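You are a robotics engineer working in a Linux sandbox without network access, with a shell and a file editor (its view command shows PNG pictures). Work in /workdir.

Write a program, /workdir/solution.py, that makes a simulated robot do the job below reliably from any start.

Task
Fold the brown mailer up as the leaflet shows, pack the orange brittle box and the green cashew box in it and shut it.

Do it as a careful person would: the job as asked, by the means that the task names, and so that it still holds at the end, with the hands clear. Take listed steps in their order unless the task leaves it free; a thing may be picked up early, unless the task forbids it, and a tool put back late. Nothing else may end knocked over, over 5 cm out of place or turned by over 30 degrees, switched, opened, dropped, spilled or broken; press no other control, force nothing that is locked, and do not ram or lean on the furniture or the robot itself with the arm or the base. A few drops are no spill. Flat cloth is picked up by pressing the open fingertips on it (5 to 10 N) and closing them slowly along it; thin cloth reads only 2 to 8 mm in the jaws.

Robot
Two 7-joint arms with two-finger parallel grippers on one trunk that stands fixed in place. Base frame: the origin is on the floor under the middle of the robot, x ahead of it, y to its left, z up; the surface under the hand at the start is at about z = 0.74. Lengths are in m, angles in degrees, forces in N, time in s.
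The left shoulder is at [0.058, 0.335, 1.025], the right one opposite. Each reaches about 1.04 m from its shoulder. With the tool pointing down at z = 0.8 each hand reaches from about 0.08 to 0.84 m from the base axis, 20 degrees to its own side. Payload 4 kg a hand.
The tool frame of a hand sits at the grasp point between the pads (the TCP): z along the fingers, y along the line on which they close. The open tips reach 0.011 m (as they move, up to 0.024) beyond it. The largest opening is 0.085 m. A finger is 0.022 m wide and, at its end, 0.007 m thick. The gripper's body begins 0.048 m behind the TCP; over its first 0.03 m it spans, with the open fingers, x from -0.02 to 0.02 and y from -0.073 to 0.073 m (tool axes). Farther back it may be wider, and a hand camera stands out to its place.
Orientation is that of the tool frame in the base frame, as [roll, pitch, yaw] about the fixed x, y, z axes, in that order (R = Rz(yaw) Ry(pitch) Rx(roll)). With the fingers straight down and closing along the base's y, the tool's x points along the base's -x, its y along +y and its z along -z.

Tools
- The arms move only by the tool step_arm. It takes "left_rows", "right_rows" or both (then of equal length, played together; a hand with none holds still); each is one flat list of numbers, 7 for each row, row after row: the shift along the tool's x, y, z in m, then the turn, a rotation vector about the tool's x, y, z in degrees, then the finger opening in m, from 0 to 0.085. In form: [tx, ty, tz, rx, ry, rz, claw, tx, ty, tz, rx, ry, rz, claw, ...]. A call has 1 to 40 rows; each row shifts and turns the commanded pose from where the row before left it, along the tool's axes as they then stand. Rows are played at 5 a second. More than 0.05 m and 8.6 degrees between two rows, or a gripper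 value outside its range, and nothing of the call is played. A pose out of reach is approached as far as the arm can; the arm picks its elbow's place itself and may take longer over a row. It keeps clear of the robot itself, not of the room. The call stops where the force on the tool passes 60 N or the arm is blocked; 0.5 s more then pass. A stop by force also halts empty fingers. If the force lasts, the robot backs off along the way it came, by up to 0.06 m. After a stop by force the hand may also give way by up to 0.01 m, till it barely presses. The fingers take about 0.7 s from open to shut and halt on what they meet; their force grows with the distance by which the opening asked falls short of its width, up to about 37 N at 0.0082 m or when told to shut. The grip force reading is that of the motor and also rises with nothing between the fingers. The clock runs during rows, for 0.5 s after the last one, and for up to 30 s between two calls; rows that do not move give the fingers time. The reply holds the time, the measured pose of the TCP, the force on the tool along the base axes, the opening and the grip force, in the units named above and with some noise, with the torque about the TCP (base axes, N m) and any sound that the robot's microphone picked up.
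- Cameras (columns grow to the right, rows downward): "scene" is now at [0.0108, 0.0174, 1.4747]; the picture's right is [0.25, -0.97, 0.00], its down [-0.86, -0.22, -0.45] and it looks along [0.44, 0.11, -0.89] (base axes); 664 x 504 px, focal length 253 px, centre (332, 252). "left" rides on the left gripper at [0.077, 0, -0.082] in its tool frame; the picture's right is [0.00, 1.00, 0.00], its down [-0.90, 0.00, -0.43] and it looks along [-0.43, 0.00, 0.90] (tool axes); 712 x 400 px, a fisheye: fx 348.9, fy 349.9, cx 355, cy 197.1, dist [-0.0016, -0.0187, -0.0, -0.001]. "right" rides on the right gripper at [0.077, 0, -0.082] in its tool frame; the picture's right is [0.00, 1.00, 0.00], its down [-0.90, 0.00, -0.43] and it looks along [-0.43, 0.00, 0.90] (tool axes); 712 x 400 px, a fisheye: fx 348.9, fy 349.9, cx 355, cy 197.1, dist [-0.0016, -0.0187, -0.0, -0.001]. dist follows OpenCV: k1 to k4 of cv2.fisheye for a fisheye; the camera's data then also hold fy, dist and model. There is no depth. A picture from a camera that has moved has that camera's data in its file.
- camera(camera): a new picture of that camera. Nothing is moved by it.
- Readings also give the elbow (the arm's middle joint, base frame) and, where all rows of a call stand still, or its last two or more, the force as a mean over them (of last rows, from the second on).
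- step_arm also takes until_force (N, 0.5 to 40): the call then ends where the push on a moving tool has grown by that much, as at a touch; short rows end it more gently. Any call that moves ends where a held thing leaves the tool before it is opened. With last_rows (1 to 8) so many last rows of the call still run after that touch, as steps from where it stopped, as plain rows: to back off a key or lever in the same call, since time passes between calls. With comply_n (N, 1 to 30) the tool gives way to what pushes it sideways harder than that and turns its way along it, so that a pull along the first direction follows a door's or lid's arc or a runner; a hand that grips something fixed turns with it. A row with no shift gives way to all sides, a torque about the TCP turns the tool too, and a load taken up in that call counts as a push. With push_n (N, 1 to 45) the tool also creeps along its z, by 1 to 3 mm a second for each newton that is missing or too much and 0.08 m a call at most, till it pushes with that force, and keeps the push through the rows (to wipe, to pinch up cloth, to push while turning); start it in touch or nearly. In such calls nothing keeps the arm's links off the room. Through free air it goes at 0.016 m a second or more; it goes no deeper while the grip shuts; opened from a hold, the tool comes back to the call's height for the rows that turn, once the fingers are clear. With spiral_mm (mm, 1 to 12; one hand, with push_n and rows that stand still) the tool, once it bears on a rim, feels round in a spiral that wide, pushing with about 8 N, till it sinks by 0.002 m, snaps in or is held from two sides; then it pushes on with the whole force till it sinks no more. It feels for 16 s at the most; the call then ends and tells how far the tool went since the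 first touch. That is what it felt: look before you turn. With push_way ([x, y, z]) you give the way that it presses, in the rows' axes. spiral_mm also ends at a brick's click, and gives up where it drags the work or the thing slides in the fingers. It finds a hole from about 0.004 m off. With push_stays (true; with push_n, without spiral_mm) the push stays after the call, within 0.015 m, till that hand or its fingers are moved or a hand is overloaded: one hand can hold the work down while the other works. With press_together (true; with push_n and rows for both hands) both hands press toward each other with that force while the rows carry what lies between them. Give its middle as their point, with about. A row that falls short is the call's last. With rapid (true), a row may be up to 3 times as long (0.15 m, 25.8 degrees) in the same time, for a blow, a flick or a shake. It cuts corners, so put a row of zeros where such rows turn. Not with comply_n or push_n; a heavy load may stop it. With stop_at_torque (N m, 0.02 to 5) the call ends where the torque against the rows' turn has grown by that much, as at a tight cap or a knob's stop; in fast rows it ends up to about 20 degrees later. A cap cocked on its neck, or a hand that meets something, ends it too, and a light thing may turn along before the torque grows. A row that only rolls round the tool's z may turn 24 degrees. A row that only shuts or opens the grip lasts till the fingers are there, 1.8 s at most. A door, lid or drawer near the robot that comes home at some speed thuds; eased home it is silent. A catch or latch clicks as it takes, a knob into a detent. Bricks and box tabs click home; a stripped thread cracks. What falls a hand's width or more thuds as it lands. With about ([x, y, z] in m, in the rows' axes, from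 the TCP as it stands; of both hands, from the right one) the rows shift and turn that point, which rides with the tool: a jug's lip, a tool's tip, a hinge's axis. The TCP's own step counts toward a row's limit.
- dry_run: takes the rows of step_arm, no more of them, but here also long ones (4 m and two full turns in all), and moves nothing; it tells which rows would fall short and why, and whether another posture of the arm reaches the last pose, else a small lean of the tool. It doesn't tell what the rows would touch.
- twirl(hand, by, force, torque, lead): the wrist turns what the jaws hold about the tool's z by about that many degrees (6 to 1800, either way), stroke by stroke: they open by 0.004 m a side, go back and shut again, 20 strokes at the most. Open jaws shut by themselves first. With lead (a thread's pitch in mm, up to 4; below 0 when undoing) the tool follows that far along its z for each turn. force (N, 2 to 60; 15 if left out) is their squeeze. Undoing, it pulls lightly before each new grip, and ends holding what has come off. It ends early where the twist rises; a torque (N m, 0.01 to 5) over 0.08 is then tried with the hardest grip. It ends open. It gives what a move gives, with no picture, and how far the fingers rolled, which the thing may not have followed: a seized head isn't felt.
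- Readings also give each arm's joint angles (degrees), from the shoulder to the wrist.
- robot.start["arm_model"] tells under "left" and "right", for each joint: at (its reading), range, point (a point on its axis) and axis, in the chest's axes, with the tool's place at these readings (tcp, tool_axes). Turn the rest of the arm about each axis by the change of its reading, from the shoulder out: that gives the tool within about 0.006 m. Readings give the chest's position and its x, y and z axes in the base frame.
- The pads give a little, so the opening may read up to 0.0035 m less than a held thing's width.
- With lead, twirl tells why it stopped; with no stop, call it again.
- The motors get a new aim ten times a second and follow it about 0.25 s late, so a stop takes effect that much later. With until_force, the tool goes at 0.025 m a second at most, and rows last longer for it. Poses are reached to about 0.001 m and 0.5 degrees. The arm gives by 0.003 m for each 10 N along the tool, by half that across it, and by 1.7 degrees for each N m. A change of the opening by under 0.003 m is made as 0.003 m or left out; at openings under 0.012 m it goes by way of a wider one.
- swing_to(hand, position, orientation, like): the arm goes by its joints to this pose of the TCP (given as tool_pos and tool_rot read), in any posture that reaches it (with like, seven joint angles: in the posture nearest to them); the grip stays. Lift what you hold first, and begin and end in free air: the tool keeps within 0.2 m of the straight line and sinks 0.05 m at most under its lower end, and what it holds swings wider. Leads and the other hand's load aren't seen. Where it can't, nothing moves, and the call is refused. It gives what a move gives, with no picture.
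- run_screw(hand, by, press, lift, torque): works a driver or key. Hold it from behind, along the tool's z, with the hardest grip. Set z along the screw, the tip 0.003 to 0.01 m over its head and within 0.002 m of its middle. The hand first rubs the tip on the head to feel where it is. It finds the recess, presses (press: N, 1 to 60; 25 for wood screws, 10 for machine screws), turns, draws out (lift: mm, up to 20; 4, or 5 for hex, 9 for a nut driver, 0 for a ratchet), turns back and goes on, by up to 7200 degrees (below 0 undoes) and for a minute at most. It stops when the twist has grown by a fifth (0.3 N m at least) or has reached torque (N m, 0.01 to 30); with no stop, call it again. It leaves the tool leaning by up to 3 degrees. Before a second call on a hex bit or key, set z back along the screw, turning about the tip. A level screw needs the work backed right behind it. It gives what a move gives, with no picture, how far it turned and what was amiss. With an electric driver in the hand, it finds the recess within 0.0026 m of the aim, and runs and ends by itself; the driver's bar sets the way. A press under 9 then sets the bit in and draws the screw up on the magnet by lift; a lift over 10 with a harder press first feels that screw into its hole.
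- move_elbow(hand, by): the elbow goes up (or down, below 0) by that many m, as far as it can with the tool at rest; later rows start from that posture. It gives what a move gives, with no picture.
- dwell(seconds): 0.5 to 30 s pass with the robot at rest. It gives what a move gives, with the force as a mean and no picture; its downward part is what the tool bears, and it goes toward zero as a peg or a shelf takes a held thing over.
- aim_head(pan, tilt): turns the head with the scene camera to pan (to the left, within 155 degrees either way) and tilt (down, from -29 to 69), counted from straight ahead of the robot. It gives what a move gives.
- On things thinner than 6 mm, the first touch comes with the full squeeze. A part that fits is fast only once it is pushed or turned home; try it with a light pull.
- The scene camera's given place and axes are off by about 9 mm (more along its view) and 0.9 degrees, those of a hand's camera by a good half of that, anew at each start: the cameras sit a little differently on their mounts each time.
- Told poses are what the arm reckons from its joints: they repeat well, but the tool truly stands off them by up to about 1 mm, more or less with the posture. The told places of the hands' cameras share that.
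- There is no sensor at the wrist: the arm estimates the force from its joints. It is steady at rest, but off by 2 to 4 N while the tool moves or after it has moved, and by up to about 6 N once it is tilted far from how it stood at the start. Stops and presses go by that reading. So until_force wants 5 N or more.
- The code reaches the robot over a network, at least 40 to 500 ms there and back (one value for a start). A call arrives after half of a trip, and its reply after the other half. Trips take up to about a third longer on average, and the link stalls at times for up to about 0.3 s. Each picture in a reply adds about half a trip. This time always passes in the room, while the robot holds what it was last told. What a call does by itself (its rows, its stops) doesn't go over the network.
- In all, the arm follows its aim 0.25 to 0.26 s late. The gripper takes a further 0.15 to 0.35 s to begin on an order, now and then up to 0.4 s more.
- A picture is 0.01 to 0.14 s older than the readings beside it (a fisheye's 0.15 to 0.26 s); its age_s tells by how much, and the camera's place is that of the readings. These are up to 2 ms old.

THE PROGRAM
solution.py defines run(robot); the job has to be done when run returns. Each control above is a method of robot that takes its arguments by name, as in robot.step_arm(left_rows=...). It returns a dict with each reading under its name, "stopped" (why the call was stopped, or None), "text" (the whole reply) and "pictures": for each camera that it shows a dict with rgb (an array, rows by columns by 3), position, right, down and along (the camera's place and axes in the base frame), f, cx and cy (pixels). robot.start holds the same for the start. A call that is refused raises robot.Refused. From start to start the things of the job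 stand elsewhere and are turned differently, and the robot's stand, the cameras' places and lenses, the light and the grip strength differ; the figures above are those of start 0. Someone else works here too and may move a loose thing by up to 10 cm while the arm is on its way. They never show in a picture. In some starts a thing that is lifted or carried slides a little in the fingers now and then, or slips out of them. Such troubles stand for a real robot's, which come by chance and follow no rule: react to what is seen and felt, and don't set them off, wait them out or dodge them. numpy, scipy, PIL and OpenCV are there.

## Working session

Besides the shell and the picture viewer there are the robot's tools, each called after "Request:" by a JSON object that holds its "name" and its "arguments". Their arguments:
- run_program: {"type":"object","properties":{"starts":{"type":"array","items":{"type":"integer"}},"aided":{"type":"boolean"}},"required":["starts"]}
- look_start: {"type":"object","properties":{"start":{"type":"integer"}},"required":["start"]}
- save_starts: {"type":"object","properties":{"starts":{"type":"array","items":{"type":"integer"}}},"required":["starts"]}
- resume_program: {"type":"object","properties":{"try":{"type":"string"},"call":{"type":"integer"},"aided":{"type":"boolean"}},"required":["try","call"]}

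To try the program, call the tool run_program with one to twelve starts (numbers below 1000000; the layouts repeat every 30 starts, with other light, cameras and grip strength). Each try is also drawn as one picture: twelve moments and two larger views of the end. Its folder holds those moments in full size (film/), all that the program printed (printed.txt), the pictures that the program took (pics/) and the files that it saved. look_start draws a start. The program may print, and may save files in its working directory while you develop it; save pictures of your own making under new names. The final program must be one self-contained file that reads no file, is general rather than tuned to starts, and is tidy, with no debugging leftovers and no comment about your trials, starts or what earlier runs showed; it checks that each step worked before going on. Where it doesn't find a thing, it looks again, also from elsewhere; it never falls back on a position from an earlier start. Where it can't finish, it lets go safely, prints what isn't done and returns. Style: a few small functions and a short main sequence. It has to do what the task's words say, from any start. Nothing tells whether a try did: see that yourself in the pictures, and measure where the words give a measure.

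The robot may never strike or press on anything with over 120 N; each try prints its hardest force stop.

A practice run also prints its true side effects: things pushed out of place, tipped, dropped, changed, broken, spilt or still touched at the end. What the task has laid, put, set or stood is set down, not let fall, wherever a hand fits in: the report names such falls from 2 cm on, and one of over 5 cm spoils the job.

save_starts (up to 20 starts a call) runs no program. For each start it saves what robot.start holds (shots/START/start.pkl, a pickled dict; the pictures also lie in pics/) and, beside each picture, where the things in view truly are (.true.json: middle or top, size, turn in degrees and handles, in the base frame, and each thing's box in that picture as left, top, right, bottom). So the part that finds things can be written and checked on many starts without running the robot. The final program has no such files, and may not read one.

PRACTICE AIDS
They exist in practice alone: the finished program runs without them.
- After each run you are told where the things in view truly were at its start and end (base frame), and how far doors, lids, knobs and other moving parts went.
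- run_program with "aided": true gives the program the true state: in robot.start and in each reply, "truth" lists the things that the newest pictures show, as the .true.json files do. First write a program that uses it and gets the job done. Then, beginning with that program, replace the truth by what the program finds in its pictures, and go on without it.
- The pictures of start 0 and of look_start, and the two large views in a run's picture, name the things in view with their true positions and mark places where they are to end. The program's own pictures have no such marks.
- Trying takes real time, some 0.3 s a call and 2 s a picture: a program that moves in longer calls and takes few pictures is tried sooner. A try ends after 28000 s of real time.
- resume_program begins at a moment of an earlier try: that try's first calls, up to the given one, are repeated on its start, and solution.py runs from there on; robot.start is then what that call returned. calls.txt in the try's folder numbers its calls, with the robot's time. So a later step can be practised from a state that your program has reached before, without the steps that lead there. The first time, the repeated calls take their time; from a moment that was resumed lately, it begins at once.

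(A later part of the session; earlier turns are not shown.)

```bash
cd /workdir && cat src/e_pack.py src/f_main.py src/z_dbg.py; cat build.sh sm lg
```

```text
# ---------------------------------------------------------------- packing

def find_carton(rig, camera, colour, floors=(0,)):
    """The small box's frame in a new picture, or None; it lies at one of the heights in `floors`."""
    view, = rig.views(camera)
    eye, along, fits = np.array(view.data['position']), view.axes[2], []
    for floor in floors:
        shape = carton_shape(colour, floor)
        frame = Frame(*(eye + along * (TABLE + floor / 1000 - eye[2]) / along[2])[:2], 0)
        for _ in range(2):
            frame = search(view, colour, shape, frame, {}, range(0, 180, 15), floor + CARTONS[colour][2])
        fits.append(fit([view], colour, shape, frame, {}))
    share, frame, _ = max(fits, key=lambda f: f[0])
    return frame if share > 0.5 else None


def find_from_above(rig, colour, place):
    rig.left.go(rig.left.at(place), place[2])
    return find_carton(rig, 'left', colour, (1, 11, 21))


def locate_carton(rig, colour):
    """Look for a small box with the head; in or near the tray, or where the head misses it, with the left hand."""
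    frame = find_carton(rig, 'scene', colour)
    if frame and not frame.near(rig.box, 200, 360):
        return frame
    for place in ((0, -5, 150), (190, -20, 200), (380, -30, 270), (520, -30, 270), (330, -130, 200)):
        frame = find_from_above(rig, colour, place)
        if frame:
            return frame
    raise Trouble(f'the {colour} box was not found')


def slide_carton(rig, colour, frame, goal):
    """Press a fingertip on a small box and slide it toward the place `goal` (u, v)."""
    L, top = rig.left, CARTONS[colour][2]
    start, goal = rig.box.local(frame.o)[:2] * [-1, 1], np.multiply(goal, [-1, 1])
    L.go(L.at([*start, 75]), 110)
    L.move(L.at([*start, top - 5]), until_force=7)
    z = L.tip()[2] - 3
    L.move(L.at([*start, z]), L.at([*goal, z]), L.at([*goal, z + 10]), step=0.008)


def pick(rig, colour, frame):
    """Take a small box by its long sides with the left hand, after a close look at it."""
    L, width = rig.left, CARTONS[colour][1]

    def over(z, w):
        return Frame(*frame.o[:2], (frame.yaw - 190) % 180 + 190).pose([0, 0, z], tool(0), w / 1000)
    for _ in range(4):
        L.go(over(60, width + 24), 110)
        aimed, frame = frame, find_carton(rig, 'left', colour) or locate_carton(rig, colour)
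        if frame.near(aimed, 12, 360):
            break
    L.go(over(30, width + 24), 0)
    if L.move(over(6, width + 24), until_force=9):
        raise Trouble(f'the fingers came down on the {colour} box')
    L.move(*[over(3, width - 6)] * 4)
    L.expect_grip(width - 4.5, width + 3, f'the {colour} box')


def put(rig, colour, u):
    """Carry the held box low to the tray and set it down inside, `u` mm to the left of the middle."""
    L, width = rig.left, CARTONS[colour][1]

    def at(u, v, z, w=width - 6):
        return L.at([u, v, z], w=w)
    L.go(at(200, -15, 35), 55)
    L.expect_grip(width - 4.5, width + 3, f'the {colour} box any more')
    L.move(at(200, -15, 80), at(170, 0, 80), at(u, 2, 80), step=0.045)
    L.expect_grip(width - 4.5, width + 3, f'the {colour} box any more')
    held = find_carton(rig, 'left', colour, (77, 72))
    v = 2 - np.clip(rig.box.local(held.o)[1] - 2, -25, 25) if held else 2
    L.move(at(u, v, 76))
    L.move(at(u, v, 5.5), until_force=12)
    z = L.tip()[2]
    if z > 40:
        L.move(at(u, v, 85), at(u, -15, 85), at(230, -15, 85), at(230, -15, 30))
        L.move(at(230, -15, 3), until_force=12)
        raise Trouble(f'the {colour} box came down on the rim')
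    L.move(*[at(u, v, z, width + 7)] * 4, at(u, v, max(z, 35), width + 7))


def pack(rig, colour):
    """Set the first box in left of the middle and push it on to the left, the second one beside it."""
    L, frame = rig.left, locate_carton(rig, colour)
    u, v, _ = rig.box.local(frame.o)
    if abs(u) < 100 and abs(v) < 62:
        slide_carton(rig, colour, frame, (np.clip(u, -30, 30), 2))
    elif abs(u) < 165 and abs(v) < 130:
        slide_carton(rig, colour, frame, (np.sign(u) * 210, v))
    else:
        pick(rig, colour, frame)
        put(rig, colour, 22 if min(rig.packed.values(), default=1) > 0 else -26)
        if not rig.packed:
            L.move(L.at([0, 2, 35], w=20), *[L.at([-18, 2, 35])] * 3, *[L.at([u, 2, 8]) for u in (-18, -6, 6, 15)],
                   L.at([10, 2, 35]))
    frame = find_from_above(rig, colour, (0, -5, 150))
    if frame:
        rim = rig.box.local(carton_shape(colour)(frame, {})[0][0])[:, :2]
        if (np.abs(rim - [0, 2]) < [88, 59]).all():
            rig.packed[colour] = rim[:, 0].mean()


# ---------------------------------------------------------------- the job

Step = namedtuple('Step', 'name place angles act check')


def plan(rig):
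    """The steps in the leaflet's order, each with where the mailer has to lie and the fold angles that it leaves."""
    L, R = rig.hands

    def step(name, place, angles, action, *arguments, check=None):
        return Step(name, place, angles, partial(action, *arguments), check or partial(folded, rig, angles))

    def ears(A, H):
        return step(f'{A.name} ears', WORK, {f'{A.name} back ear': 88, f'{A.name} front ear': 88}, fold_ears, A, H)

    def side(A, H, place):
        outer, top, inner = (f'{A.name} {part}' for part in ('outer', 'top', 'inner'))
        return (step(f'{A.name} side lifted', place, {outer: 20, inner: 17}, lift_side, A, H),
                step(f'{A.name} side wall', place, {outer: 90, top: 91, inner: 89, 'back': 90, 'front': 90},
                     fold_side, A, H, check=lambda: A in rig.locked and folded(rig, {outer: 90})))

    def carton(colour):
        return step(f'{colour} box', TRAY, {}, pack, rig, colour, check=lambda: colour in rig.packed)
    return [step('blank measured', WORK, {}, calibrate, rig, check=lambda: rig.calibrated),
            step('back wall lifted', WORK, {'back': 16, 'right back ear': 10}, lift_wall, R, L, 'back'),
            step('back wall', WORK, {'back': 78}, fold_back_wall, R, L),
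            step('front wall lifted', WORK, {'front': 16}, lift_wall, R, L, 'front'),
            step('front wall', WORK, {'front': 78}, fold_front_wall, R, L),
            ears(R, L), ears(L, R), *side(R, L, SIDE), *side(L, R, TRAY),
            carton('orange'), carton('green'),
            step('tuck flap', TRAY, {'flap': 78}, fold_flap, R, L),
            step('right wing', TRAY, {'right wing': 91}, fold_wing, R, L),
            step('left wing', TRAY, {'left wing': 91}, fold_wing, L, R),
            step('lid tucked in', TRAY, {'lid': 87, 'flap': 90}, shut_lid, R, L),
            step('lid pressed home', None, {'lid': 90}, press_lid, R)]


def folded(rig, angles):
    return all(rig.angles.get(panel, 0) > max(angle - 9, angle / 2) for panel, angle in angles.items())


def attempt(rig, step):
    """Do a step and look whether it worked."""
    bring(rig, step.place or rig.box)
    try:
        step.act()
    except (Trouble, rig.robot.Refused) as trouble:
        print(f'{step.name}: {trouble}')
        let_go(rig)
    look(rig, step.angles)
    return step.check()


def run(robot):
    rig = Rig(robot)
    steps, done, failures = plan(rig), 0, []
    try:
        get_ready(rig)
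        look(rig)
        while done < len(steps):
            if attempt(rig, steps[done]):
                done += 1
                continue
            failures.append(done)
            if failures.count(done) == 5:
                raise Trouble(f'{steps[done].name} failed five times')
            if done and not steps[done - 1].check():
                done -= 1
        print('The mailer is folded, packed and shut.')
    except (Trouble, robot.Refused) as trouble:
        with suppress(Trouble, robot.Refused):
            let_go(rig)
            park(rig, *rig.hands)
        print(f'Stopped: {trouble}. Not done: {", ".join(step.name for step in steps[done:])}.')


# ================================================================ DEBUG
import inspect, os, pickle, time
LOG = open('log.txt', 'w') if os.getcwd() != '/workdir' else None
np.set_printoptions(suppress=True, precision=1)
SHORT = {'front wall':'F','back wall':'B','lid':'LID','left front ear':'lfe','right front ear':'rfe','left back ear':'lbe','right back ear':'rbe','left outer wall':'lo','left wall top':'lt','left inner wall':'li','right outer wall':'ro','right wall top':'rt','right inner wall':'ri','left lid wing':'lw','right lid wing':'rw','tuck flap':'T'}
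MINE = {'front':'F','back':'B','lid':'LID','flap':'T', **{f'{s} {n}': s[0] + k for s in ('left','right') for n, k in (('front ear','fe'),('back ear','be'),('outer','o'),('top','t'),('inner','i'),('wing','w'))}}
SEEN, NOW, THINGS, CALLS, RIG = {}, {}, {}, [0], [None]
def note(*a): LOG and (LOG.write(" ".join(map(str, a)) + "\n"), LOG.flush())
def ints(x): return ','.join(f'{v:.0f}' for v in x)
FLAT = {'front wall':(0,-93.3),'back wall':(0,93),'lid':(0,184.3),'left outer wall':(-134.8,0),'right outer wall':(134.8,0),'left inner wall':(-204.3,0),'right inner wall':(204.3,0)}
def true_frame():
    if 'brown mailer' not in THINGS: return None
    m = THINGS['brown mailer']; c = np.array(m['centre'][:2]); y0 = m['yaw']; a = []
    for n, t in THINGS.items():
        if n[13:] in FLAT:
            d = np.array(t['centre'][:2]) - c; e = rot('z', y0)[:2, :2] @ FLAT[n[13:]]
            x = (e[0]*d[1]-e[1]*d[0]) / (np.linalg.norm(e)*np.linalg.norm(d) + 1e-9)
            if abs(x) < 0.03 and np.linalg.norm(d) > 0.05: a.append((np.degrees(x), d @ d))
    a = np.array(a + [(0, 0.02)])
    return Frame(*c, y0 + np.clip(np.average(a[:, 0], weights=a[:, 1]), -0.5, 0.5))
def rel(f, box): return ints(1000 * (f.o - box.o)[:2] @ box.R[:2, :2]) + f' y{(f.yaw - box.yaw + 180) % 360 - 180:.1f}'
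def absorb(r):
    for t in r.get('truth') or []:
        THINGS[t['name']] = t
        if 'now' in t: NOW[SHORT.get(t['name'][13:], t['name'])] = t['now']
def say(rig, control):
    r, box = rig.last, rig.box
    st = [f for f in inspect.stack(0)[2:12] if f.function not in ('do', 'play', 'move', 'go', '<lambda>', 'logged')]
    s = f"{CALLS[0]} {st[0].function}" + ('' if control == 'step_arm' else '.' + control)
    for h in rig.hands:
        p, R, w = h.measured()
        s += f" {h.name[0].upper()}" + ints(1000 * (p + R[:, 2] * reach(w) - box.o) @ box.R) + (f" w{h.read('width')*1000:.0f}" if w > 0.001 else '') + " f" + ints(h.read('force') @ box.R)
        if apart(h.aim, h.measured())[0] > 0.027: s += f" !!off q{ints(h.read('joint angles'))}"
    if r['stopped']: s += ' STOP ' + str(r['stopped'])[:200]
    for k in r:
        if not k.startswith(('left_','right_','chest','head','stop','t','pictures','hardest','arm_model')) and 'allow a turn' not in k and control != 'move_elbow' or 'the ' in k and 'allow a turn' not in k and control != 'move_elbow': s += f' <{k}: {r[k]}>'
    if r['left_elbow'][1] > 0.37: s += f" ELB{r['left_elbow'][1]:.2f}"
    absorb(r); f = true_frame()
    if f:
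        s += ' | M' + rel(f, box) + (f" tilt{THINGS['brown mailer']['tilt']}" if THINGS['brown mailer']['tilt'] > 1 else '')
        for k in sorted(NOW):
            if abs(NOW[k] - SEEN.get(k, 0)) >= 2.5: s += f' {k}={NOW[k]:.0f}'; SEEN[k] = NOW[k]
        for c in CARTONS:
            for n, t in THINGS.items():
                if n.startswith(c) and np.linalg.norm(np.subtract(t['centre'], SEEN.get(c, t['centre']))) > 0.002: s += f" {c}@{ints(1000 * (t['centre'] - box.o) @ box.R)} y{t['yaw'] - box.yaw:.0f}"
                if n.startswith(c): SEEN[c] = t['centre']
    note(s)
_do, _views, _fit, _look, _plan = Rig.do, Rig.views, fit, look, plan
def logged(self, control, **a):
    _do(self, control, **a); CALLS[0] += 1; say(self, control)
Rig.do = logged
def views(self, *cameras):
    out = []
    for name in cameras:
        r = self.robot.camera(camera=name); CALLS[0] += 1; absorb(r)
        out.append(View(name, r['pictures'][name], self.mounts)); out[-1].call = CALLS[0]
    return out
Rig.views = views
RECORD = []
def fit(views, colour, shape, frame, angles, calibrate=False):
    t0 = time.process_time(); out = _fit(views, colour, shape, frame, angles, calibrate)
    t = [t for n, t in THINGS.items() if n.startswith(colour)]
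    f = true_frame() if colour == 'brown' else Frame(*t[0]['centre'][:2], t[0]['yaw']) if t else None
    note(f"    fit {colour} {[v.call for v in views]} share {out[0]:.2f}", 'err ' + rel(out[1], f) if f else f'at {out[1].o[:2] * 1000} {out[1].yaw:.1f}',
         ' '.join(f"{MINE[k]}={a:.0f}" + (f"/{NOW[MINE[k]]:.0f}" if MINE[k] in NOW else '') for k, a in out[2].items()), f'{time.process_time() - t0:.1f}s')
    if calibrate and len(views) > 3: note('    mounts', {k: np.round(v, 2).tolist() for k, v in views[0].mounts.items()})
    RECORD.append(dict(calls=[v.call for v in views], names=[v.name for v in views], colour=colour, frame=(*frame.o[:2], frame.yaw), angles=dict(angles), mounts={k: v.copy() for k, v in views[0].mounts.items()},
                       true=f and (*f.o[:2], f.yaw), now={k: NOW[m] for k, m in MINE.items() if m in NOW}))
    pickle.dump(RECORD, open('fits.pkl', 'wb'))
    return out
_attempt, _get_ready, STATES = attempt, get_ready, {}
class Last(Exception): pass
def attempt(rig, step):
    if step.name == LAST: raise Last
    name = step.name
    while name in STATES: name += '+'
    STATES[name] = dict(call=CALLS[0], packed={k: float(v) for k, v in rig.packed.items()}, box=[*map(float, rig.box.o[:2]), float(rig.box.yaw)], angles={k: float(v) for k, v in rig.angles.items()}, mounts={k: v.tolist() for k, v in rig.mounts.items()},
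                        **{h.name: (h.aim[0].tolist(), h.aim[1].tolist(), float(h.aim[2])) for h in rig.hands})
    pickle.dump(STATES, open('states.pkl', 'wb'))
    note(f"== {name} (resume at call {CALLS[0]}, t={rig.last.get('time')})")
    ok = _attempt(rig, step)
    if not ok: note('!! FAILED', name); print('failed:', name)
    return ok
def plan(rig):
    steps = _plan(rig); absorb(rig.last)
    return steps[[s.name for s in steps].index(FIRST.rstrip('+')):] if FIRST else steps
def get_ready(rig):
    global look
    if not FIRST: return _get_ready(rig)
    CALLS[0] = STATE['call']; rig.calibrated = not FIRST.startswith('blank'); rig.box = Frame(*STATE['box']); rig.locked = {h for h in rig.hands if STATE['angles'].get(h.name + ' outer', 0) > 80}; rig.angles = STATE['angles']; rig.packed = STATE.get('packed', {}); rig.mounts.update({k: np.array(v) for k, v in STATE['mounts'].items()})
    for h in rig.hands: h.aim = np.array(STATE[h.name][0]), np.array(STATE[h.name][1]), STATE[h.name][2]
    def look(rig):
        global look
        look = _look
_run, _print = run, print
def print(*a): _print(*a); note('!! PRINT', *a)
def run(robot):
    try: _run(robot)
    except Last: pass
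    note('END', {k: round(v) for k, v in NOW.items()})
#!/bin/bash
# ./build.sh            final
# ./build.sh dbg [LAST|-] [RUNDIR FIRST]
cd /workdir
cat src/[a-y]_*.py > solution.py
if [ "$1" = dbg ]; then
  cat src/z_dbg.py >> solution.py
  python3 - "$2" "$3" "$4" >> solution.py <<'P'
import sys,pickle
last,run,first=sys.argv[1:4]
print('LAST =',repr(last if last not in ('','-') else None)); print('FIRST =',repr(first or None))
if first:
    s=pickle.load(open(f'runs/{run}/states.pkl','rb'))[first]; print('STATE =',repr(s)); print('resume at call',s['call'],file=sys.stderr)
P
fi
python3 smoke.py | tail -3
#!/bin/bash
# ./sm [n]: summary of the last n runs
for d in $(ls -d /workdir/runs/* | tail -${1:-1}); do echo "##### $d: $(cat $d/printed.txt | tr '\n' '|' | cut -c1-700)"; [ -f $d/log.txt ] && grep -E "^!!|^END|STOP|ELB0.4|ELB0.39|!!off" $d/log.txt | grep -v "left the tool" | cut -c1-${2:-230}; done
#!/bin/bash
cut -c1-${2:-260} $(ls -d /workdir/runs/* | tail -${1:-1} | head -1)/log.txt
```

```bash
cd /workdir && ./build.sh dbg && tail -3 solution.py
```

```text
The mailer is folded, packed and shut.
smoke ok 186
    note('END', {k: round(v) for k, v in NOW.items()})
LAST = None
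FIRST = None
```

Request:
{"name": "run_program", "arguments": {"starts": [6,10,22,8,1,21], "aided": true}}

```text
start 6: the program ran to its end; ended at 862 s after 347 calls; force stops 1, the hardest at 60 N; side effects: none; picture: runs/059_start6/film.png
truly, at the start (base frame, m): brown mailer middle [0.503, -0.119, 0.741], turned 114.0 degrees; orange brittle box middle [0.326, 0.246, 0.749], turned 53.0 degrees; brown mailer inside top [0.499, -0.121, 0.743], turned 114.0 degrees; green cashew box middle [0.496, 0.222, 0.75], turned 85.0 degrees; brown mailer front wall middle [0.587, -0.081, 0.741], turned to 0.0 degrees (shut 90.0, open 0.0); brown mailer left outer wall middle [0.558, -0.242, 0.741], turned to 0.0 degrees (shut 90.0, open 0.0); brown mailer back wall middle [0.417, -0.157, 0.741], turned to -0.0 degrees (shut 90.0, open 0.0); brown mailer left front ear middle [0.638, -0.198, 0.741], turned to -0.0 degrees (shut 90.0, open 0.0); brown mailer left wall top middle [0.572, -0.274, 0.741], turned to 0.0 degrees (shut 90.0, open 0.0); brown mailer left back ear middle [0.471, -0.273, 0.741], turned to 0.0 degrees (shut 90.0, open 0.0); leaflet middle [0.684, 0.27, 0.873], turned -90.0 degrees; brown mailer right outer wall middle [0.447, 0.004, 0.741], turned to 0.0 degrees (shut 90.0, open 0.0); brown mailer left inner wall middle [0.586, -0.305, 0.741], turned to 0.0 degrees (shut 90.0, open 0.0); brown mailer right front ear middle [0.534, 0.035, 0.741], turned to -0.0 degrees (shut 90.0, open 0.0); brown mailer right back ear middle [0.367, -0.04, 0.741], turned to 0.0 degrees (shut 90.0, open 0.0); brown mailer lid middle [0.334, -0.194, 0.741], turned to -0.0 degrees (shut 90.0, open 0.0)
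truly, at the end (base frame, m): brown mailer left wall top middle [0.437, -0.126, 0.804], turned to 93.3 degrees (shut 90.0, open 0.0); brown mailer right wall top middle [0.447, -0.326, 0.804], turned to 91.0 degrees (shut 90.0, open 0.0); brown mailer left outer wall middle [0.437, -0.122, 0.773], turned to 89.6 degrees (shut 90.0, open 0.0); brown mailer right outer wall middle [0.447, -0.329, 0.773], turned to 89.6 degrees (shut 90.0, open 0.0); brown mailer left lid wing middle [0.437, -0.134, 0.779], turned to 90.7 degrees (shut 90.0, open 0.0); brown mailer left inner wall middle [0.437, -0.13, 0.773], turned to 86.0 degrees (shut 90.0, open 0.0); brown mailer right lid wing middle [0.447, -0.317, 0.779], turned to 90.6 degrees (shut 90.0, open 0.0); brown mailer right inner wall middle [0.447, -0.322, 0.773], turned to 88.4 degrees (shut 90.0, open 0.0); brown mailer lid middle [0.442, -0.226, 0.802], turned to 91.0 degrees (shut 90.0, open 0.0); brown mailer front wall middle [0.38, -0.229, 0.773], turned to 89.2 degrees (shut 90.0, open 0.0); brown mailer tuck flap middle [0.383, -0.229, 0.772], turned to 88.6 degrees (shut 90.0, open 0.0); brown mailer back wall middle [0.503, -0.223, 0.773], turned to 91.2 degrees (shut 90.0, open 0.0); leaflet middle [0.684, 0.27, 0.873], turned -90.0 degrees
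truly, parts that move: brown mailer front wall turns from 90 (shut) to 0 (open) degrees: 0 at the start, 0 to 134.8 on the way, 89.2 at the end; brown mailer left outer wall turns from 90 (shut) to 0 (open) degrees: 0 at the start, 0 to 90.4 on the way, 89.6 at the end; brown mailer back wall turns from 90 (shut) to 0 (open) degrees: -0 at the start, -0.1 to 136.9 on the way, 91.2 at the end; brown mailer left front ear turns from 90 (shut) to 0 (open) degrees: -0 at the start, -1.2 to 148.6 on the way, 89.5 at the end; brown mailer left wall top turns from 90 (shut) to 0 (open) degrees: 0 at the start, -0.1 to 97.9 on the way, 93.3 at the end; brown mailer left back ear turns from 90 (shut) to 0 (open) degrees: 0 at the start, -3.6 to 145.4 on the way, 89.6 at the end; brown mailer right outer wall turns from 90 (shut) to 0 (open) degrees: 0 at the start, 0 to 90.4 on the way, 89.6 at the end; brown mailer left inner wall turns from 90 (shut) to 0 (open) degrees: 0 at the start, 0 to 108.6 on the way, 86 at the end
failed: tuck flap
The mailer is folded, packed and shut.

start 10: the program ran to its end; ended at 802 s after 308 calls; force stops 0; side effects: none; picture: runs/059_start10/film.png
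truly, at the start (base frame, m): brown mailer middle [0.36, -0.123, 0.741], turned -82.0 degrees; orange brittle box middle [0.321, 0.172, 0.749], turned -175.0 degrees; brown mailer inside top [0.364, -0.122, 0.743], turned -82.0 degrees; green cashew box middle [0.379, 0.268, 0.75], turned 132.0 degrees; leaflet middle [0.628, 0.253, 0.873], turned -100.0 degrees; brown mailer right back ear middle [0.469, -0.236, 0.741], turned to 0.0 degrees (shut 90.0, open 0.0); brown mailer right lid wing middle [0.56, -0.211, 0.741], turned to 0.0 degrees (shut 90.0, open 0.0); brown mailer right outer wall middle [0.379, -0.256, 0.741], turned to 0.0 degrees (shut 90.0, open 0.0); brown mailer back wall middle [0.453, -0.109, 0.741], turned to -0.0 degrees (shut 90.0, open 0.0); brown mailer right wall top middle [0.384, -0.291, 0.742], turned to 0.0 degrees (shut 90.0, open 0.0); brown mailer lid middle [0.543, -0.097, 0.741], turned to -0.0 degrees (shut 90.0, open 0.0); brown mailer right inner wall middle [0.389, -0.325, 0.742], turned to 0.0 degrees (shut 90.0, open 0.0); brown mailer tuck flap middle [0.63, -0.084, 0.741], turned to -0.0 degrees (shut 90.0, open 0.0); brown mailer right front ear middle [0.287, -0.262, 0.742], turned to 0.0 degrees (shut 90.0, open 0.0); brown mailer left inner wall middle [0.332, 0.08, 0.741], turned to 0.0 degrees (shut 90.0, open 0.0); brown mailer left back ear middle [0.433, 0.016, 0.741], turned to 0.0 degrees (shut 90.0, open 0.0)
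truly, at the end (base frame, m): brown mailer left wall top middle [0.433, -0.119, 0.804], turned to 92.2 degrees (shut 90.0, open 0.0); brown mailer right wall top middle [0.431, -0.319, 0.804], turned to 91.6 degrees (shut 90.0, open 0.0); brown mailer left outer wall middle [0.433, -0.115, 0.773], turned to 89.6 degrees (shut 90.0, open 0.0); brown mailer left lid wing middle [0.433, -0.128, 0.779], turned to 91.8 degrees (shut 90.0, open 0.0); brown mailer left inner wall middle [0.433, -0.123, 0.773], turned to 87.2 degrees (shut 90.0, open 0.0); brown mailer right outer wall middle [0.431, -0.323, 0.773], turned to 89.6 degrees (shut 90.0, open 0.0); brown mailer right lid wing middle [0.431, -0.31, 0.779], turned to 91.9 degrees (shut 90.0, open 0.0); brown mailer right inner wall middle [0.431, -0.315, 0.773], turned to 87.7 degrees (shut 90.0, open 0.0); brown mailer lid middle [0.432, -0.219, 0.802], turned to 91.0 degrees (shut 90.0, open 0.0); brown mailer front wall middle [0.37, -0.218, 0.773], turned to 89.2 degrees (shut 90.0, open 0.0); brown mailer tuck flap middle [0.373, -0.219, 0.772], turned to 88.6 degrees (shut 90.0, open 0.0); brown mailer back wall middle [0.493, -0.22, 0.773], turned to 91.2 degrees (shut 90.0, open 0.0); leaflet middle [0.628, 0.253, 0.873], turned -100.0 degrees
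truly, parts that move: brown mailer right back ear turns from 90 (shut) to 0 (open) degrees: 0 at the start, -4.2 to 146 on the way, 89.6 at the end; brown mailer right lid wing turns from 90 (shut) to 0 (open) degrees: 0 at the start, 0 to 154.9 on the way, 91.9 at the end; brown mailer right outer wall turns from 90 (shut) to 0 (open) degrees: 0 at the start, 0 to 90.4 on the way, 89.6 at the end; brown mailer back wall turns from 90 (shut) to 0 (open) degrees: -0 at the start, -0 to 137.4 on the way, 91.2 at the end; brown mailer right wall top turns from 90 (shut) to 0 (open) degrees: 0 at the start, -0.1 to 94.1 on the way, 91.6 at the end; brown mailer lid turns from 90 (shut) to 0 (open) degrees: -0 at the start, -3.6 to 91 on the way, 91 at the end; brown mailer right inner wall turns from 90 (shut) to 0 (open) degrees: 0 at the start, 0 to 111.8 on the way, 87.7 at the end; brown mailer tuck flap turns from 90 (shut) to 0 (open) degrees: -0 at the start, -0 to 128.2 on the way, 88.6 at the end
green box: the left hand does not hold the green box any more
failed: green box
The mailer is folded, packed and shut.

start 22: the program ran to its end; ended at 929 s after 375 calls; force stops 0; side effects: none; picture: runs/059_start22/film.png
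truly, at the start (base frame, m): brown mailer middle [0.516, -0.159, 0.741], turned 18.0 degrees; orange brittle box middle [0.336, 0.266, 0.749], turned 96.0 degrees; brown mailer inside top [0.515, -0.155, 0.743], turned 18.0 degrees; green cashew box middle [0.57, 0.163, 0.75], turned -101.0 degrees; brown mailer front wall middle [0.545, -0.247, 0.741], turned to 0.0 degrees (shut 90.0, open 0.0); leaflet middle [0.734, 0.27, 0.873], turned -90.0 degrees; brown mailer tuck flap middle [0.431, 0.1, 0.741], turned to -0.0 degrees (shut 90.0, open 0.0); brown mailer left front ear middle [0.424, -0.286, 0.741], turned to -0.0 degrees (shut 90.0, open 0.0); brown mailer left outer wall middle [0.388, -0.201, 0.741], turned to 0.0 degrees (shut 90.0, open 0.0); brown mailer back wall middle [0.487, -0.07, 0.741], turned to -0.0 degrees (shut 90.0, open 0.0); brown mailer left wall top middle [0.355, -0.212, 0.741], turned to 0.0 degrees (shut 90.0, open 0.0); brown mailer right lid wing middle [0.568, 0.053, 0.741], turned to 0.0 degrees (shut 90.0, open 0.0); brown mailer right front ear middle [0.666, -0.206, 0.741], turned to -0.0 degrees (shut 90.0, open 0.0); brown mailer right outer wall middle [0.644, -0.117, 0.741], turned to 0.0 degrees (shut 90.0, open 0.0); brown mailer left back ear middle [0.366, -0.112, 0.741], turned to 0.0 degrees (shut 90.0, open 0.0); brown mailer left inner wall middle [0.322, -0.223, 0.741], turned to 0.0 degrees (shut 90.0, open 0.0)
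truly, at the end (base frame, m): brown mailer left wall top middle [0.433, -0.121, 0.805], turned to 88.7 degrees (shut 90.0, open 0.0); brown mailer right wall top middle [0.439, -0.321, 0.804], turned to 90.6 degrees (shut 90.0, open 0.0); brown mailer left outer wall middle [0.433, -0.117, 0.773], turned to 89.6 degrees (shut 90.0, open 0.0); brown mailer left lid wing middle [0.434, -0.129, 0.779], turned to 90.7 degrees (shut 90.0, open 0.0); brown mailer left inner wall middle [0.433, -0.124, 0.774], turned to 90.6 degrees (shut 90.0, open 0.0); brown mailer right outer wall middle [0.439, -0.324, 0.773], turned to 89.6 degrees (shut 90.0, open 0.0); brown mailer right lid wing middle [0.439, -0.312, 0.779], turned to 91.3 degrees (shut 90.0, open 0.0); brown mailer right inner wall middle [0.439, -0.317, 0.773], turned to 88.7 degrees (shut 90.0, open 0.0); brown mailer lid middle [0.437, -0.221, 0.802], turned to 91.0 degrees (shut 90.0, open 0.0); brown mailer front wall middle [0.374, -0.223, 0.773], turned to 89.2 degrees (shut 90.0, open 0.0); brown mailer tuck flap middle [0.377, -0.222, 0.772], turned to 88.6 degrees (shut 90.0, open 0.0); brown mailer back wall middle [0.497, -0.219, 0.773], turned to 91.2 degrees (shut 90.0, open 0.0); leaflet middle [0.734, 0.27, 0.873], turned -90.0 degrees
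truly, parts that move: brown mailer front wall turns from 90 (shut) to 0 (open) degrees: 0 at the start, -0.2 to 134.3 on the way, 89.2 at the end; brown mailer tuck flap turns from 90 (shut) to 0 (open) degrees: -0 at the start, -0.3 to 130.7 on the way, 88.6 at the end; brown mailer left front ear turns from 90 (shut) to 0 (open) degrees: -0 at the start, -0.4 to 148.4 on the way, 89.5 at the end; brown mailer left outer wall turns from 90 (shut) to 0 (open) degrees: 0 at the start, 0 to 90.4 on the way, 89.6 at the end; brown mailer back wall turns from 90 (shut) to 0 (open) degrees: -0 at the start, -0 to 138.4 on the way, 91.2 at the end; brown mailer left wall top turns from 90 (shut) to 0 (open) degrees: 0 at the start, 0 to 91 on the way, 88.7 at the end; brown mailer right lid wing turns from 90 (shut) to 0 (open) degrees: 0 at the start, 0 to 154.5 on the way, 91.3 at the end; brown mailer right front ear turns from 90 (shut) to 0 (open) degrees: -0 at the start, -0.7 to 148.9 on the way, 89.5 at the end
green box: the left hand does not hold the green box any more
failed: green box
failed: green box+
green box: the green box came down on the rim
failed: green box++
The mailer is folded, packed and shut.

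start 8: the program ran to its end; ended at 732 s after 291 calls; force stops 0; side effects: none; picture: runs/059_start8/film.png
truly, at the start (base frame, m): brown mailer middle [0.422, -0.005, 0.741], turned -102.0 degrees; orange brittle box middle [0.392, 0.426, 0.749], turned 37.0 degrees; brown mailer inside top [0.426, -0.006, 0.743], turned -102.0 degrees; green cashew box middle [0.452, 0.295, 0.75], turned 138.0 degrees; brown mailer back wall middle [0.513, -0.024, 0.741], turned to -0.0 degrees (shut 90.0, open 0.0); brown mailer right back ear middle [0.485, -0.149, 0.741], turned to 0.0 degrees (shut 90.0, open 0.0); brown mailer right lid wing middle [0.58, -0.156, 0.741], turned to 0.0 degrees (shut 90.0, open 0.0); brown mailer lid middle [0.602, -0.043, 0.741], turned to -0.0 degrees (shut 90.0, open 0.0); leaflet middle [0.707, 0.358, 0.873], turned -87.0 degrees; brown mailer right outer wall middle [0.394, -0.138, 0.741], turned to 0.0 degrees (shut 90.0, open 0.0); brown mailer tuck flap middle [0.688, -0.061, 0.741], turned to -0.0 degrees (shut 90.0, open 0.0); brown mailer right wall top middle [0.387, -0.172, 0.741], turned to 0.0 degrees (shut 90.0, open 0.0); brown mailer left lid wing middle [0.627, 0.07, 0.741], turned to 0.0 degrees (shut 90.0, open 0.0); brown mailer right inner wall middle [0.38, -0.205, 0.741], turned to 0.0 degrees (shut 90.0, open 0.0); brown mailer left back ear middle [0.537, 0.101, 0.741], turned to 0.0 degrees (shut 90.0, open 0.0); brown mailer left inner wall middle [0.463, 0.194, 0.741], turned to 0.0 degrees (shut 90.0, open 0.0)
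truly, at the end (base frame, m): brown mailer left wall top middle [0.435, -0.125, 0.805], turned to 89.3 degrees (shut 90.0, open 0.0); brown mailer right wall top middle [0.436, -0.326, 0.805], turned to 89.9 degrees (shut 90.0, open 0.0); brown mailer left outer wall middle [0.435, -0.122, 0.773], turned to 89.6 degrees (shut 90.0, open 0.0); brown mailer right outer wall middle [0.436, -0.329, 0.773], turned to 89.6 degrees (shut 90.0, open 0.0); brown mailer left lid wing middle [0.435, -0.134, 0.779], turned to 90.8 degrees (shut 90.0, open 0.0); brown mailer left inner wall middle [0.435, -0.129, 0.774], turned to 90.1 degrees (shut 90.0, open 0.0); brown mailer right lid wing middle [0.436, -0.316, 0.779], turned to 92.2 degrees (shut 90.0, open 0.0); brown mailer right inner wall middle [0.436, -0.322, 0.774], turned to 89.4 degrees (shut 90.0, open 0.0); brown mailer lid middle [0.435, -0.225, 0.802], turned to 91.0 degrees (shut 90.0, open 0.0); brown mailer front wall middle [0.373, -0.226, 0.773], turned to 89.2 degrees (shut 90.0, open 0.0); brown mailer tuck flap middle [0.376, -0.226, 0.772], turned to 88.6 degrees (shut 90.0, open 0.0); brown mailer back wall middle [0.496, -0.225, 0.773], turned to 91.2 degrees (shut 90.0, open 0.0)
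truly, parts that move: brown mailer back wall turns from 90 (shut) to 0 (open) degrees: -0 at the start, -0 to 138.1 on the way, 91.2 at the end; brown mailer right back ear turns from 90 (shut) to 0 (open) degrees: 0 at the start, -5.8 to 146 on the way, 89.6 at the end; brown mailer right lid wing turns from 90 (shut) to 0 (open) degrees: 0 at the start, 0 to 155.6 on the way, 92.2 at the end; brown mailer lid turns from 90 (shut) to 0 (open) degrees: -0 at the start, -3.2 to 91 on the way, 91 at the end; brown mailer right outer wall turns from 90 (shut) to 0 (open) degrees: 0 at the start, 0 to 90.5 on the way, 89.6 at the end; brown mailer tuck flap turns from 90 (shut) to 0 (open) degrees: -0 at the start, -0 to 130.1 on the way, 88.6 at the end; brown mailer right wall top turns from 90 (shut) to 0 (open) degrees: 0 at the start, -0.1 to 93.1 on the way, 89.9 at the end; brown mailer left lid wing turns from 90 (shut) to 0 (open) degrees: 0 at the start, -0.9 to 153.3 on the way, 90.8 at the end
The mailer is folded, packed and shut.

start 1: the program ran to its end; ended at 836 s after 300 calls; force stops 1, the hardest at 60 N; side effects: none; picture: runs/059_start1/film.png
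truly, at the start (base frame, m): brown mailer middle [0.354, -0.075, 0.741], turned -89.0 degrees; orange brittle box middle [0.498, 0.169, 0.749], turned -169.0 degrees; brown mailer inside top [0.358, -0.075, 0.743], turned -89.0 degrees; green cashew box middle [0.456, 0.252, 0.75], turned -166.0 degrees; brown mailer back wall middle [0.447, -0.073, 0.741], turned to -0.0 degrees (shut 90.0, open 0.0); leaflet middle [0.684, 0.27, 0.873], turned -90.0 degrees; brown mailer right back ear middle [0.449, -0.201, 0.741], turned to 0.0 degrees (shut 90.0, open 0.0); brown mailer lid middle [0.539, -0.071, 0.741], turned to -0.0 degrees (shut 90.0, open 0.0); brown mailer right lid wing middle [0.542, -0.187, 0.741], turned to 0.0 degrees (shut 90.0, open 0.0); brown mailer right outer wall middle [0.357, -0.21, 0.741], turned to 0.0 degrees (shut 90.0, open 0.0); brown mailer right wall top middle [0.358, -0.245, 0.741], turned to 0.0 degrees (shut 90.0, open 0.0); brown mailer left back ear middle [0.443, 0.054, 0.741], turned to 0.0 degrees (shut 90.0, open 0.0); brown mailer left lid wing middle [0.537, 0.044, 0.741], turned to 0.0 degrees (shut 90.0, open 0.0); brown mailer left inner wall middle [0.35, 0.129, 0.741], turned to 0.0 degrees (shut 90.0, open 0.0); brown mailer tuck flap middle [0.626, -0.069, 0.741], turned to -0.0 degrees (shut 90.0, open 0.0); brown mailer right inner wall middle [0.359, -0.279, 0.741], turned to 0.0 degrees (shut 90.0, open 0.0)
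truly, at the end (base frame, m): brown mailer left wall top middle [0.434, -0.119, 0.805], turned to 89.4 degrees (shut 90.0, open 0.0); brown mailer right wall top middle [0.43, -0.319, 0.804], turned to 90.7 degrees (shut 90.0, open 0.0); brown mailer left outer wall middle [0.434, -0.115, 0.773], turned to 89.6 degrees (shut 90.0, open 0.0); brown mailer left lid wing middle [0.434, -0.127, 0.779], turned to 90.0 degrees (shut 90.0, open 0.0); brown mailer left inner wall middle [0.434, -0.122, 0.774], turned to 89.9 degrees (shut 90.0, open 0.0); brown mailer right outer wall middle [0.43, -0.322, 0.773], turned to 89.6 degrees (shut 90.0, open 0.0); brown mailer right lid wing middle [0.43, -0.31, 0.779], turned to 91.7 degrees (shut 90.0, open 0.0); brown mailer right inner wall middle [0.43, -0.315, 0.773], turned to 88.7 degrees (shut 90.0, open 0.0); brown mailer lid middle [0.432, -0.219, 0.802], turned to 91.0 degrees (shut 90.0, open 0.0); brown mailer front wall middle [0.37, -0.217, 0.773], turned to 89.2 degrees (shut 90.0, open 0.0); brown mailer tuck flap middle [0.373, -0.217, 0.772], turned to 88.6 degrees (shut 90.0, open 0.0); brown mailer back wall middle [0.493, -0.22, 0.773], turned to 91.2 degrees (shut 90.0, open 0.0); leaflet middle [0.684, 0.27, 0.873], turned -90.0 degrees
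truly, parts that move: brown mailer back wall turns from 90 (shut) to 0 (open) degrees: -0 at the start, -0 to 138.4 on the way, 91.2 at the end; brown mailer right back ear turns from 90 (shut) to 0 (open) degrees: 0 at the start, -6.2 to 146.4 on the way, 89.6 at the end; brown mailer lid turns from 90 (shut) to 0 (open) degrees: -0 at the start, -5.6 to 91 on the way, 91 at the end; brown mailer right lid wing turns from 90 (shut) to 0 (open) degrees: 0 at the start, 0 to 154.9 on the way, 91.7 at the end; brown mailer right outer wall turns from 90 (shut) to 0 (open) degrees: 0 at the start, -0.7 to 90.5 on the way, 89.6 at the end; brown mailer right wall top turns from 90 (shut) to 0 (open) degrees: 0 at the start, -0.1 to 94.1 on the way, 90.7 at the end; brown mailer left back ear turns from 90 (shut) to 0 (open) degrees: 0 at the start, -5.8 to 148.7 on the way, 89.6 at the end; brown mailer left lid wing turns from 90 (shut) to 0 (open) degrees: 0 at the start, 0 to 151.8 on the way, 90 at the end
failed: front wall
The mailer is folded, packed and shut.

start 21: the program ran to its end; ended at 722 s after 289 calls; force stops 0; side effects: none; picture: runs/059_start21/film.png
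truly, at the start (base frame, m): brown mailer middle [0.391, -0.115, 0.741], turned -84.0 degrees; orange brittle box middle [0.285, 0.25, 0.749], turned 22.0 degrees; brown mailer inside top [0.395, -0.114, 0.743], turned -84.0 degrees; green cashew box middle [0.415, 0.282, 0.75], turned -168.0 degrees; leaflet middle [0.63, 0.301, 0.873], turned -98.0 degrees; brown mailer back wall middle [0.484, -0.106, 0.741], turned to -0.0 degrees (shut 90.0, open 0.0); brown mailer right outer wall middle [0.405, -0.249, 0.741], turned to 0.0 degrees (shut 90.0, open 0.0); brown mailer right back ear middle [0.495, -0.233, 0.741], turned to 0.0 degrees (shut 90.0, open 0.0); brown mailer right wall top middle [0.408, -0.284, 0.741], turned to 0.0 degrees (shut 90.0, open 0.0); brown mailer front wall middle [0.299, -0.124, 0.741], turned to 0.0 degrees (shut 90.0, open 0.0); brown mailer right front ear middle [0.313, -0.251, 0.741], turned to -0.0 degrees (shut 90.0, open 0.0); brown mailer right inner wall middle [0.411, -0.318, 0.741], turned to 0.0 degrees (shut 90.0, open 0.0); brown mailer lid middle [0.575, -0.097, 0.741], turned to -0.0 degrees (shut 90.0, open 0.0); brown mailer right lid wing middle [0.587, -0.212, 0.741], turned to 0.0 degrees (shut 90.0, open 0.0); brown mailer left back ear middle [0.47, 0.021, 0.741], turned to 0.0 degrees (shut 90.0, open 0.0); brown mailer left outer wall middle [0.378, 0.02, 0.741], turned to 0.0 degrees (shut 90.0, open 0.0)
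truly, at the end (base frame, m): brown mailer left wall top middle [0.436, -0.12, 0.804], turned to 92.0 degrees (shut 90.0, open 0.0); brown mailer right wall top middle [0.43, -0.32, 0.804], turned to 91.0 degrees (shut 90.0, open 0.0); brown mailer left outer wall middle [0.436, -0.117, 0.773], turned to 89.6 degrees (shut 90.0, open 0.0); brown mailer left lid wing middle [0.436, -0.129, 0.779], turned to 91.8 degrees (shut 90.0, open 0.0); brown mailer right outer wall middle [0.43, -0.324, 0.773], turned to 89.6 degrees (shut 90.0, open 0.0); brown mailer left inner wall middle [0.436, -0.124, 0.773], turned to 87.4 degrees (shut 90.0, open 0.0); brown mailer right lid wing middle [0.431, -0.312, 0.779], turned to 91.5 degrees (shut 90.0, open 0.0); brown mailer right inner wall middle [0.431, -0.317, 0.773], turned to 88.3 degrees (shut 90.0, open 0.0); brown mailer lid middle [0.434, -0.22, 0.802], turned to 91.1 degrees (shut 90.0, open 0.0); brown mailer front wall middle [0.371, -0.218, 0.773], turned to 89.3 degrees (shut 90.0, open 0.0); brown mailer tuck flap middle [0.374, -0.219, 0.772], turned to 88.5 degrees (shut 90.0, open 0.0); brown mailer back wall middle [0.494, -0.222, 0.773], turned to 91.1 degrees (shut 90.0, open 0.0); leaflet middle [0.63, 0.301, 0.873], turned -98.0 degrees
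truly, parts that move: brown mailer back wall turns from 90 (shut) to 0 (open) degrees: -0 at the start, -0 to 138.2 on the way, 91.1 at the end; brown mailer right outer wall turns from 90 (shut) to 0 (open) degrees: 0 at the start, 0 to 90.5 on the way, 89.6 at the end; brown mailer right back ear turns from 90 (shut) to 0 (open) degrees: 0 at the start, -5.9 to 146.1 on the way, 89.6 at the end; brown mailer right wall top turns from 90 (shut) to 0 (open) degrees: 0 at the start, -0.1 to 94.3 on the way, 91 at the end; brown mailer front wall turns from 90 (shut) to 0 (open) degrees: 0 at the start, 0 to 134 on the way, 89.3 at the end; brown mailer right front ear turns from 90 (shut) to 0 (open) degrees: -0 at the start, -0.7 to 149.3 on the way, 89.5 at the end; brown mailer right inner wall turns from 90 (shut) to 0 (open) degrees: 0 at the start, 0 to 123.9 on the way, 88.3 at the end; brown mailer lid turns from 90 (shut) to 0 (open) degrees: -0 at the start, -3.6 to 91.1 on the way, 91.1 at the end
The mailer is folded, packed and shut.
```

```bash
cd /workdir && cp -r src keep/src_059 && ./sm 6
```

```text
##### /workdir/runs/059_start1: failed: front wall|The mailer is folded, packed and shut.|
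76 crease L-11,17,5 f2,-4,2 R31,-46,42 f-0,-1,3 STOP stopped in row 25 (left hand): the force on the tool passed its limit at 60 N (the readings are from after the stop); the commanded pose is now the measured one | M0,21 y4.6 B=7
!! FAILED front wall
!! PRINT failed: front wall
175 lift_side L-250,-0,51 f1,-3,0 R18,1,2 f4,-3,34 ELB0.39 | M-1,-0 y-0.2 lo=18
!! PRINT The mailer is folded, packed and shut.
END {'B': 91, 'rbe': 90, 'LID': 91, 'rw': 92, 'ro': 90, 'rt': 91, 'lbe': 90, 'lw': 90, 'li': 90, 'T': 89, 'ri': 89, 'F': 89, 'lt': 89, 'lo': 90, 'lfe': 90, 'rfe': 90}
##### /workdir/runs/059_start10: green box: the left hand does not hold the green box any more|failed: green box|The mailer is folded, packed and shut.|
164 lift_side L-256,-0,7 f1,0,-1 R18,1,2 f3,-5,33 ELB0.39 | M1,-0 y-0.1 li=14 lt=5
165 lift_side L-250,-0,51 f1,-0,-2 R19,1,2 f5,-4,34 ELB0.39 | M2,1 y-0.1 F=90 lfe=88 lo=19
!! PRINT green box: the left hand does not hold the green box any more
!! FAILED green box
!! PRINT failed: green box
275 fold_wing L-185,39,124 f2,1,-1 R-5,-62,35 w3 f0,-3,15 ELB0.41 | M1,-1 y0.2
!! PRINT The mailer is folded, packed and shut.
END {'rbe': 90, 'rw': 92, 'ro': 90, 'B': 91, 'rt': 92, 'LID': 91, 'ri': 88, 'T': 89, 'rfe': 90, 'li': 87, 'lbe': 90, 'F': 89, 'lt': 92, 'lw': 92, 'lo': 90, 'lfe': 90}
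##### /workdir/runs/059_start21: The mailer is folded, packed and shut.|
162 lift_side L-256,-2,9 f-1,0,0 R18,0,2 f5,-5,38 ELB0.39 | M-1,1 y0.0 li=14 lt=4
163 lift_side L-250,-1,51 f-1,0,-0 R19,0,2 f5,-5,38 ELB0.39 | M-1,1 y-0.1 lo=20
171 roll_side L-257,-2,9 f-1,-0,0 R100,-0,43 w10 f1,-0,6 ELB0.39 | M-1,1 y0.1
!! PRINT The mailer is folded, packed and shut.
END {'B': 91, 'ro': 90, 'rbe': 90, 'rt': 91, 'F': 89, 'rfe': 90, 'ri': 88, 'LID': 91, 'rw': 92, 'lbe': 90, 'lo': 90, 'li': 87, 'lt': 92, 'lfe': 90, 'lw': 92, 'T': 88}
##### /workdir/runs/059_start22: green box: the left hand does not hold the green box any more|failed: green box|failed: green box+|green box: the green box came down on the rim|failed: green box++|The mailer is folded, packed and shut.|
192 lift_side L-254,1,9 f-1,-1,2 R20,0,2 f5,-6,35 ELB0.39 | M-0,1 y-0.2 li=15 lt=3
193 lift_side L-249,-0,52 f-0,-1,2 R20,0,2 f5,-5,35 ELB0.39 | M-0,1 y-0.2 lo=20
!! PRINT green box: the left hand does not hold the green box any more
!! FAILED green box
!! PRINT failed: green box
255 slide_carton L-130,1,19 f0,0,3 R188,-25,140 f2,0,-1 STOP stopped in row 2 (left hand): the force on the tool changed by as much as was asked; the commanded pose now lies on the row's line, as far along as the tool got | M2,0 y
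!! FAILED green box+
!! PRINT failed: green box+
273 put L28,3,77 w47 f0,-1,2 !!off q52,66,-17,34,15,80,118 R187,-26,140 f1,-0,-1 STOP stopped in row 1 (left hand): the force on the tool changed by as much as was asked; the commanded pose now lies on the row's line, as far along
!! PRINT green box: the green box came down on the rim
!! FAILED green box++
!! PRINT failed: green box++
341 fold_wing L-184,40,125 f-1,-1,2 R-5,-63,34 w3 f0,-2,13 ELB0.43 | M1,-0 y0.1
!! PRINT The mailer is folded, packed and shut.
END {'F': 89, 'T': 89, 'lfe': 90, 'lo': 90, 'B': 91, 'lt': 89, 'rw': 91, 'rfe': 90, 'ro': 90, 'lbe': 90, 'li': 91, 'LID': 91, 'lw': 91, 'rbe': 90, 'rt': 91, 'ri': 89}
##### /workdir/runs/059_start6: failed: tuck flap|The mailer is folded, packed and shut.|
1 get_ready L-486,29,326 f-1,2,-1 R-87,74,325 f1,1,2 ELB0.41 | M-111,53 y-155.9
209 lift_side L-255,-0,8 f-1,0,0 R18,1,2 f5,-3,37 ELB0.39 | M0,1 y0.1 li=16 lt=4
210 lift_side L-230,1,21 f1,-0,-0 !!off q-5,51,-41,113,11,13,148 R19,1,3 f3,0,5 STOP stopped in row 4 (right hand): the force on the tool passed its limit at 60 N (the readings are from after the stop); the commanded pose is now t
211 lift_side L-250,0,49 f-2,2,1 R19,1,2 f7,-2,34 ELB0.39 | M2,1 y-0.1 lo=20
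!! FAILED tuck flap
!! PRINT failed: tuck flap
314 fold_wing L-185,39,125 f0,-0,-1 R-4,-61,34 w3 f3,1,14 ELB0.42 | M0,0 y0.1
!! PRINT The mailer is folded, packed and shut.
END {'F': 89, 'lo': 90, 'B': 91, 'lfe': 90, 'lt': 93, 'lbe': 90, 'ro': 90, 'li': 86, 'rfe': 90, 'rbe': 90, 'LID': 91, 'ri': 88, 'rt': 91, 'lw': 91, 'rw': 91, 'T': 89}
##### /workdir/runs/059_start8: The mailer is folded, packed and shut.|
167 lift_side L-251,-1,50 f0,-1,2 R19,1,2 f5,-2,35 ELB0.39 | M1,1 y-0.4 lo=19
190 pick L-650,-45,57 w70 f1,0,1 R187,-26,139 f-1,1,0 ELB0.41 | M0,-0 y-0.0
192 pick L-648,-42,28 w70 f-0,1,2 R187,-26,139 f-1,1,-0 ELB0.41 | M0,-0 y-0.0
193 pick L-648,-42,4 w70 f0,1,2 R187,-26,139 f-1,1,0 ELB0.42 | M0,-0 y-0.0
194 pick L-648,-42,2 w43 f-1,-1,0 R187,-26,139 f-1,1,0 ELB0.42 | M0,-0 y-0.0 orange@-648,-42,9 y127
258 fold_wing L-185,38,124 f1,-1,4 R-5,-62,34 w3 f1,-2,11 ELB0.40 | M-0,-1 y0.3
!! PRINT The mailer is folded, packed and shut.
END {'B': 91, 'rbe': 90, 'rw': 92, 'LID': 91, 'ro': 90, 'T': 89, 'rt': 90, 'lw': 91, 'ri': 89, 'lbe': 90, 'li': 90, 'lt': 89, 'lo': 90, 'lfe': 90, 'F': 89, 'rfe': 90}
```

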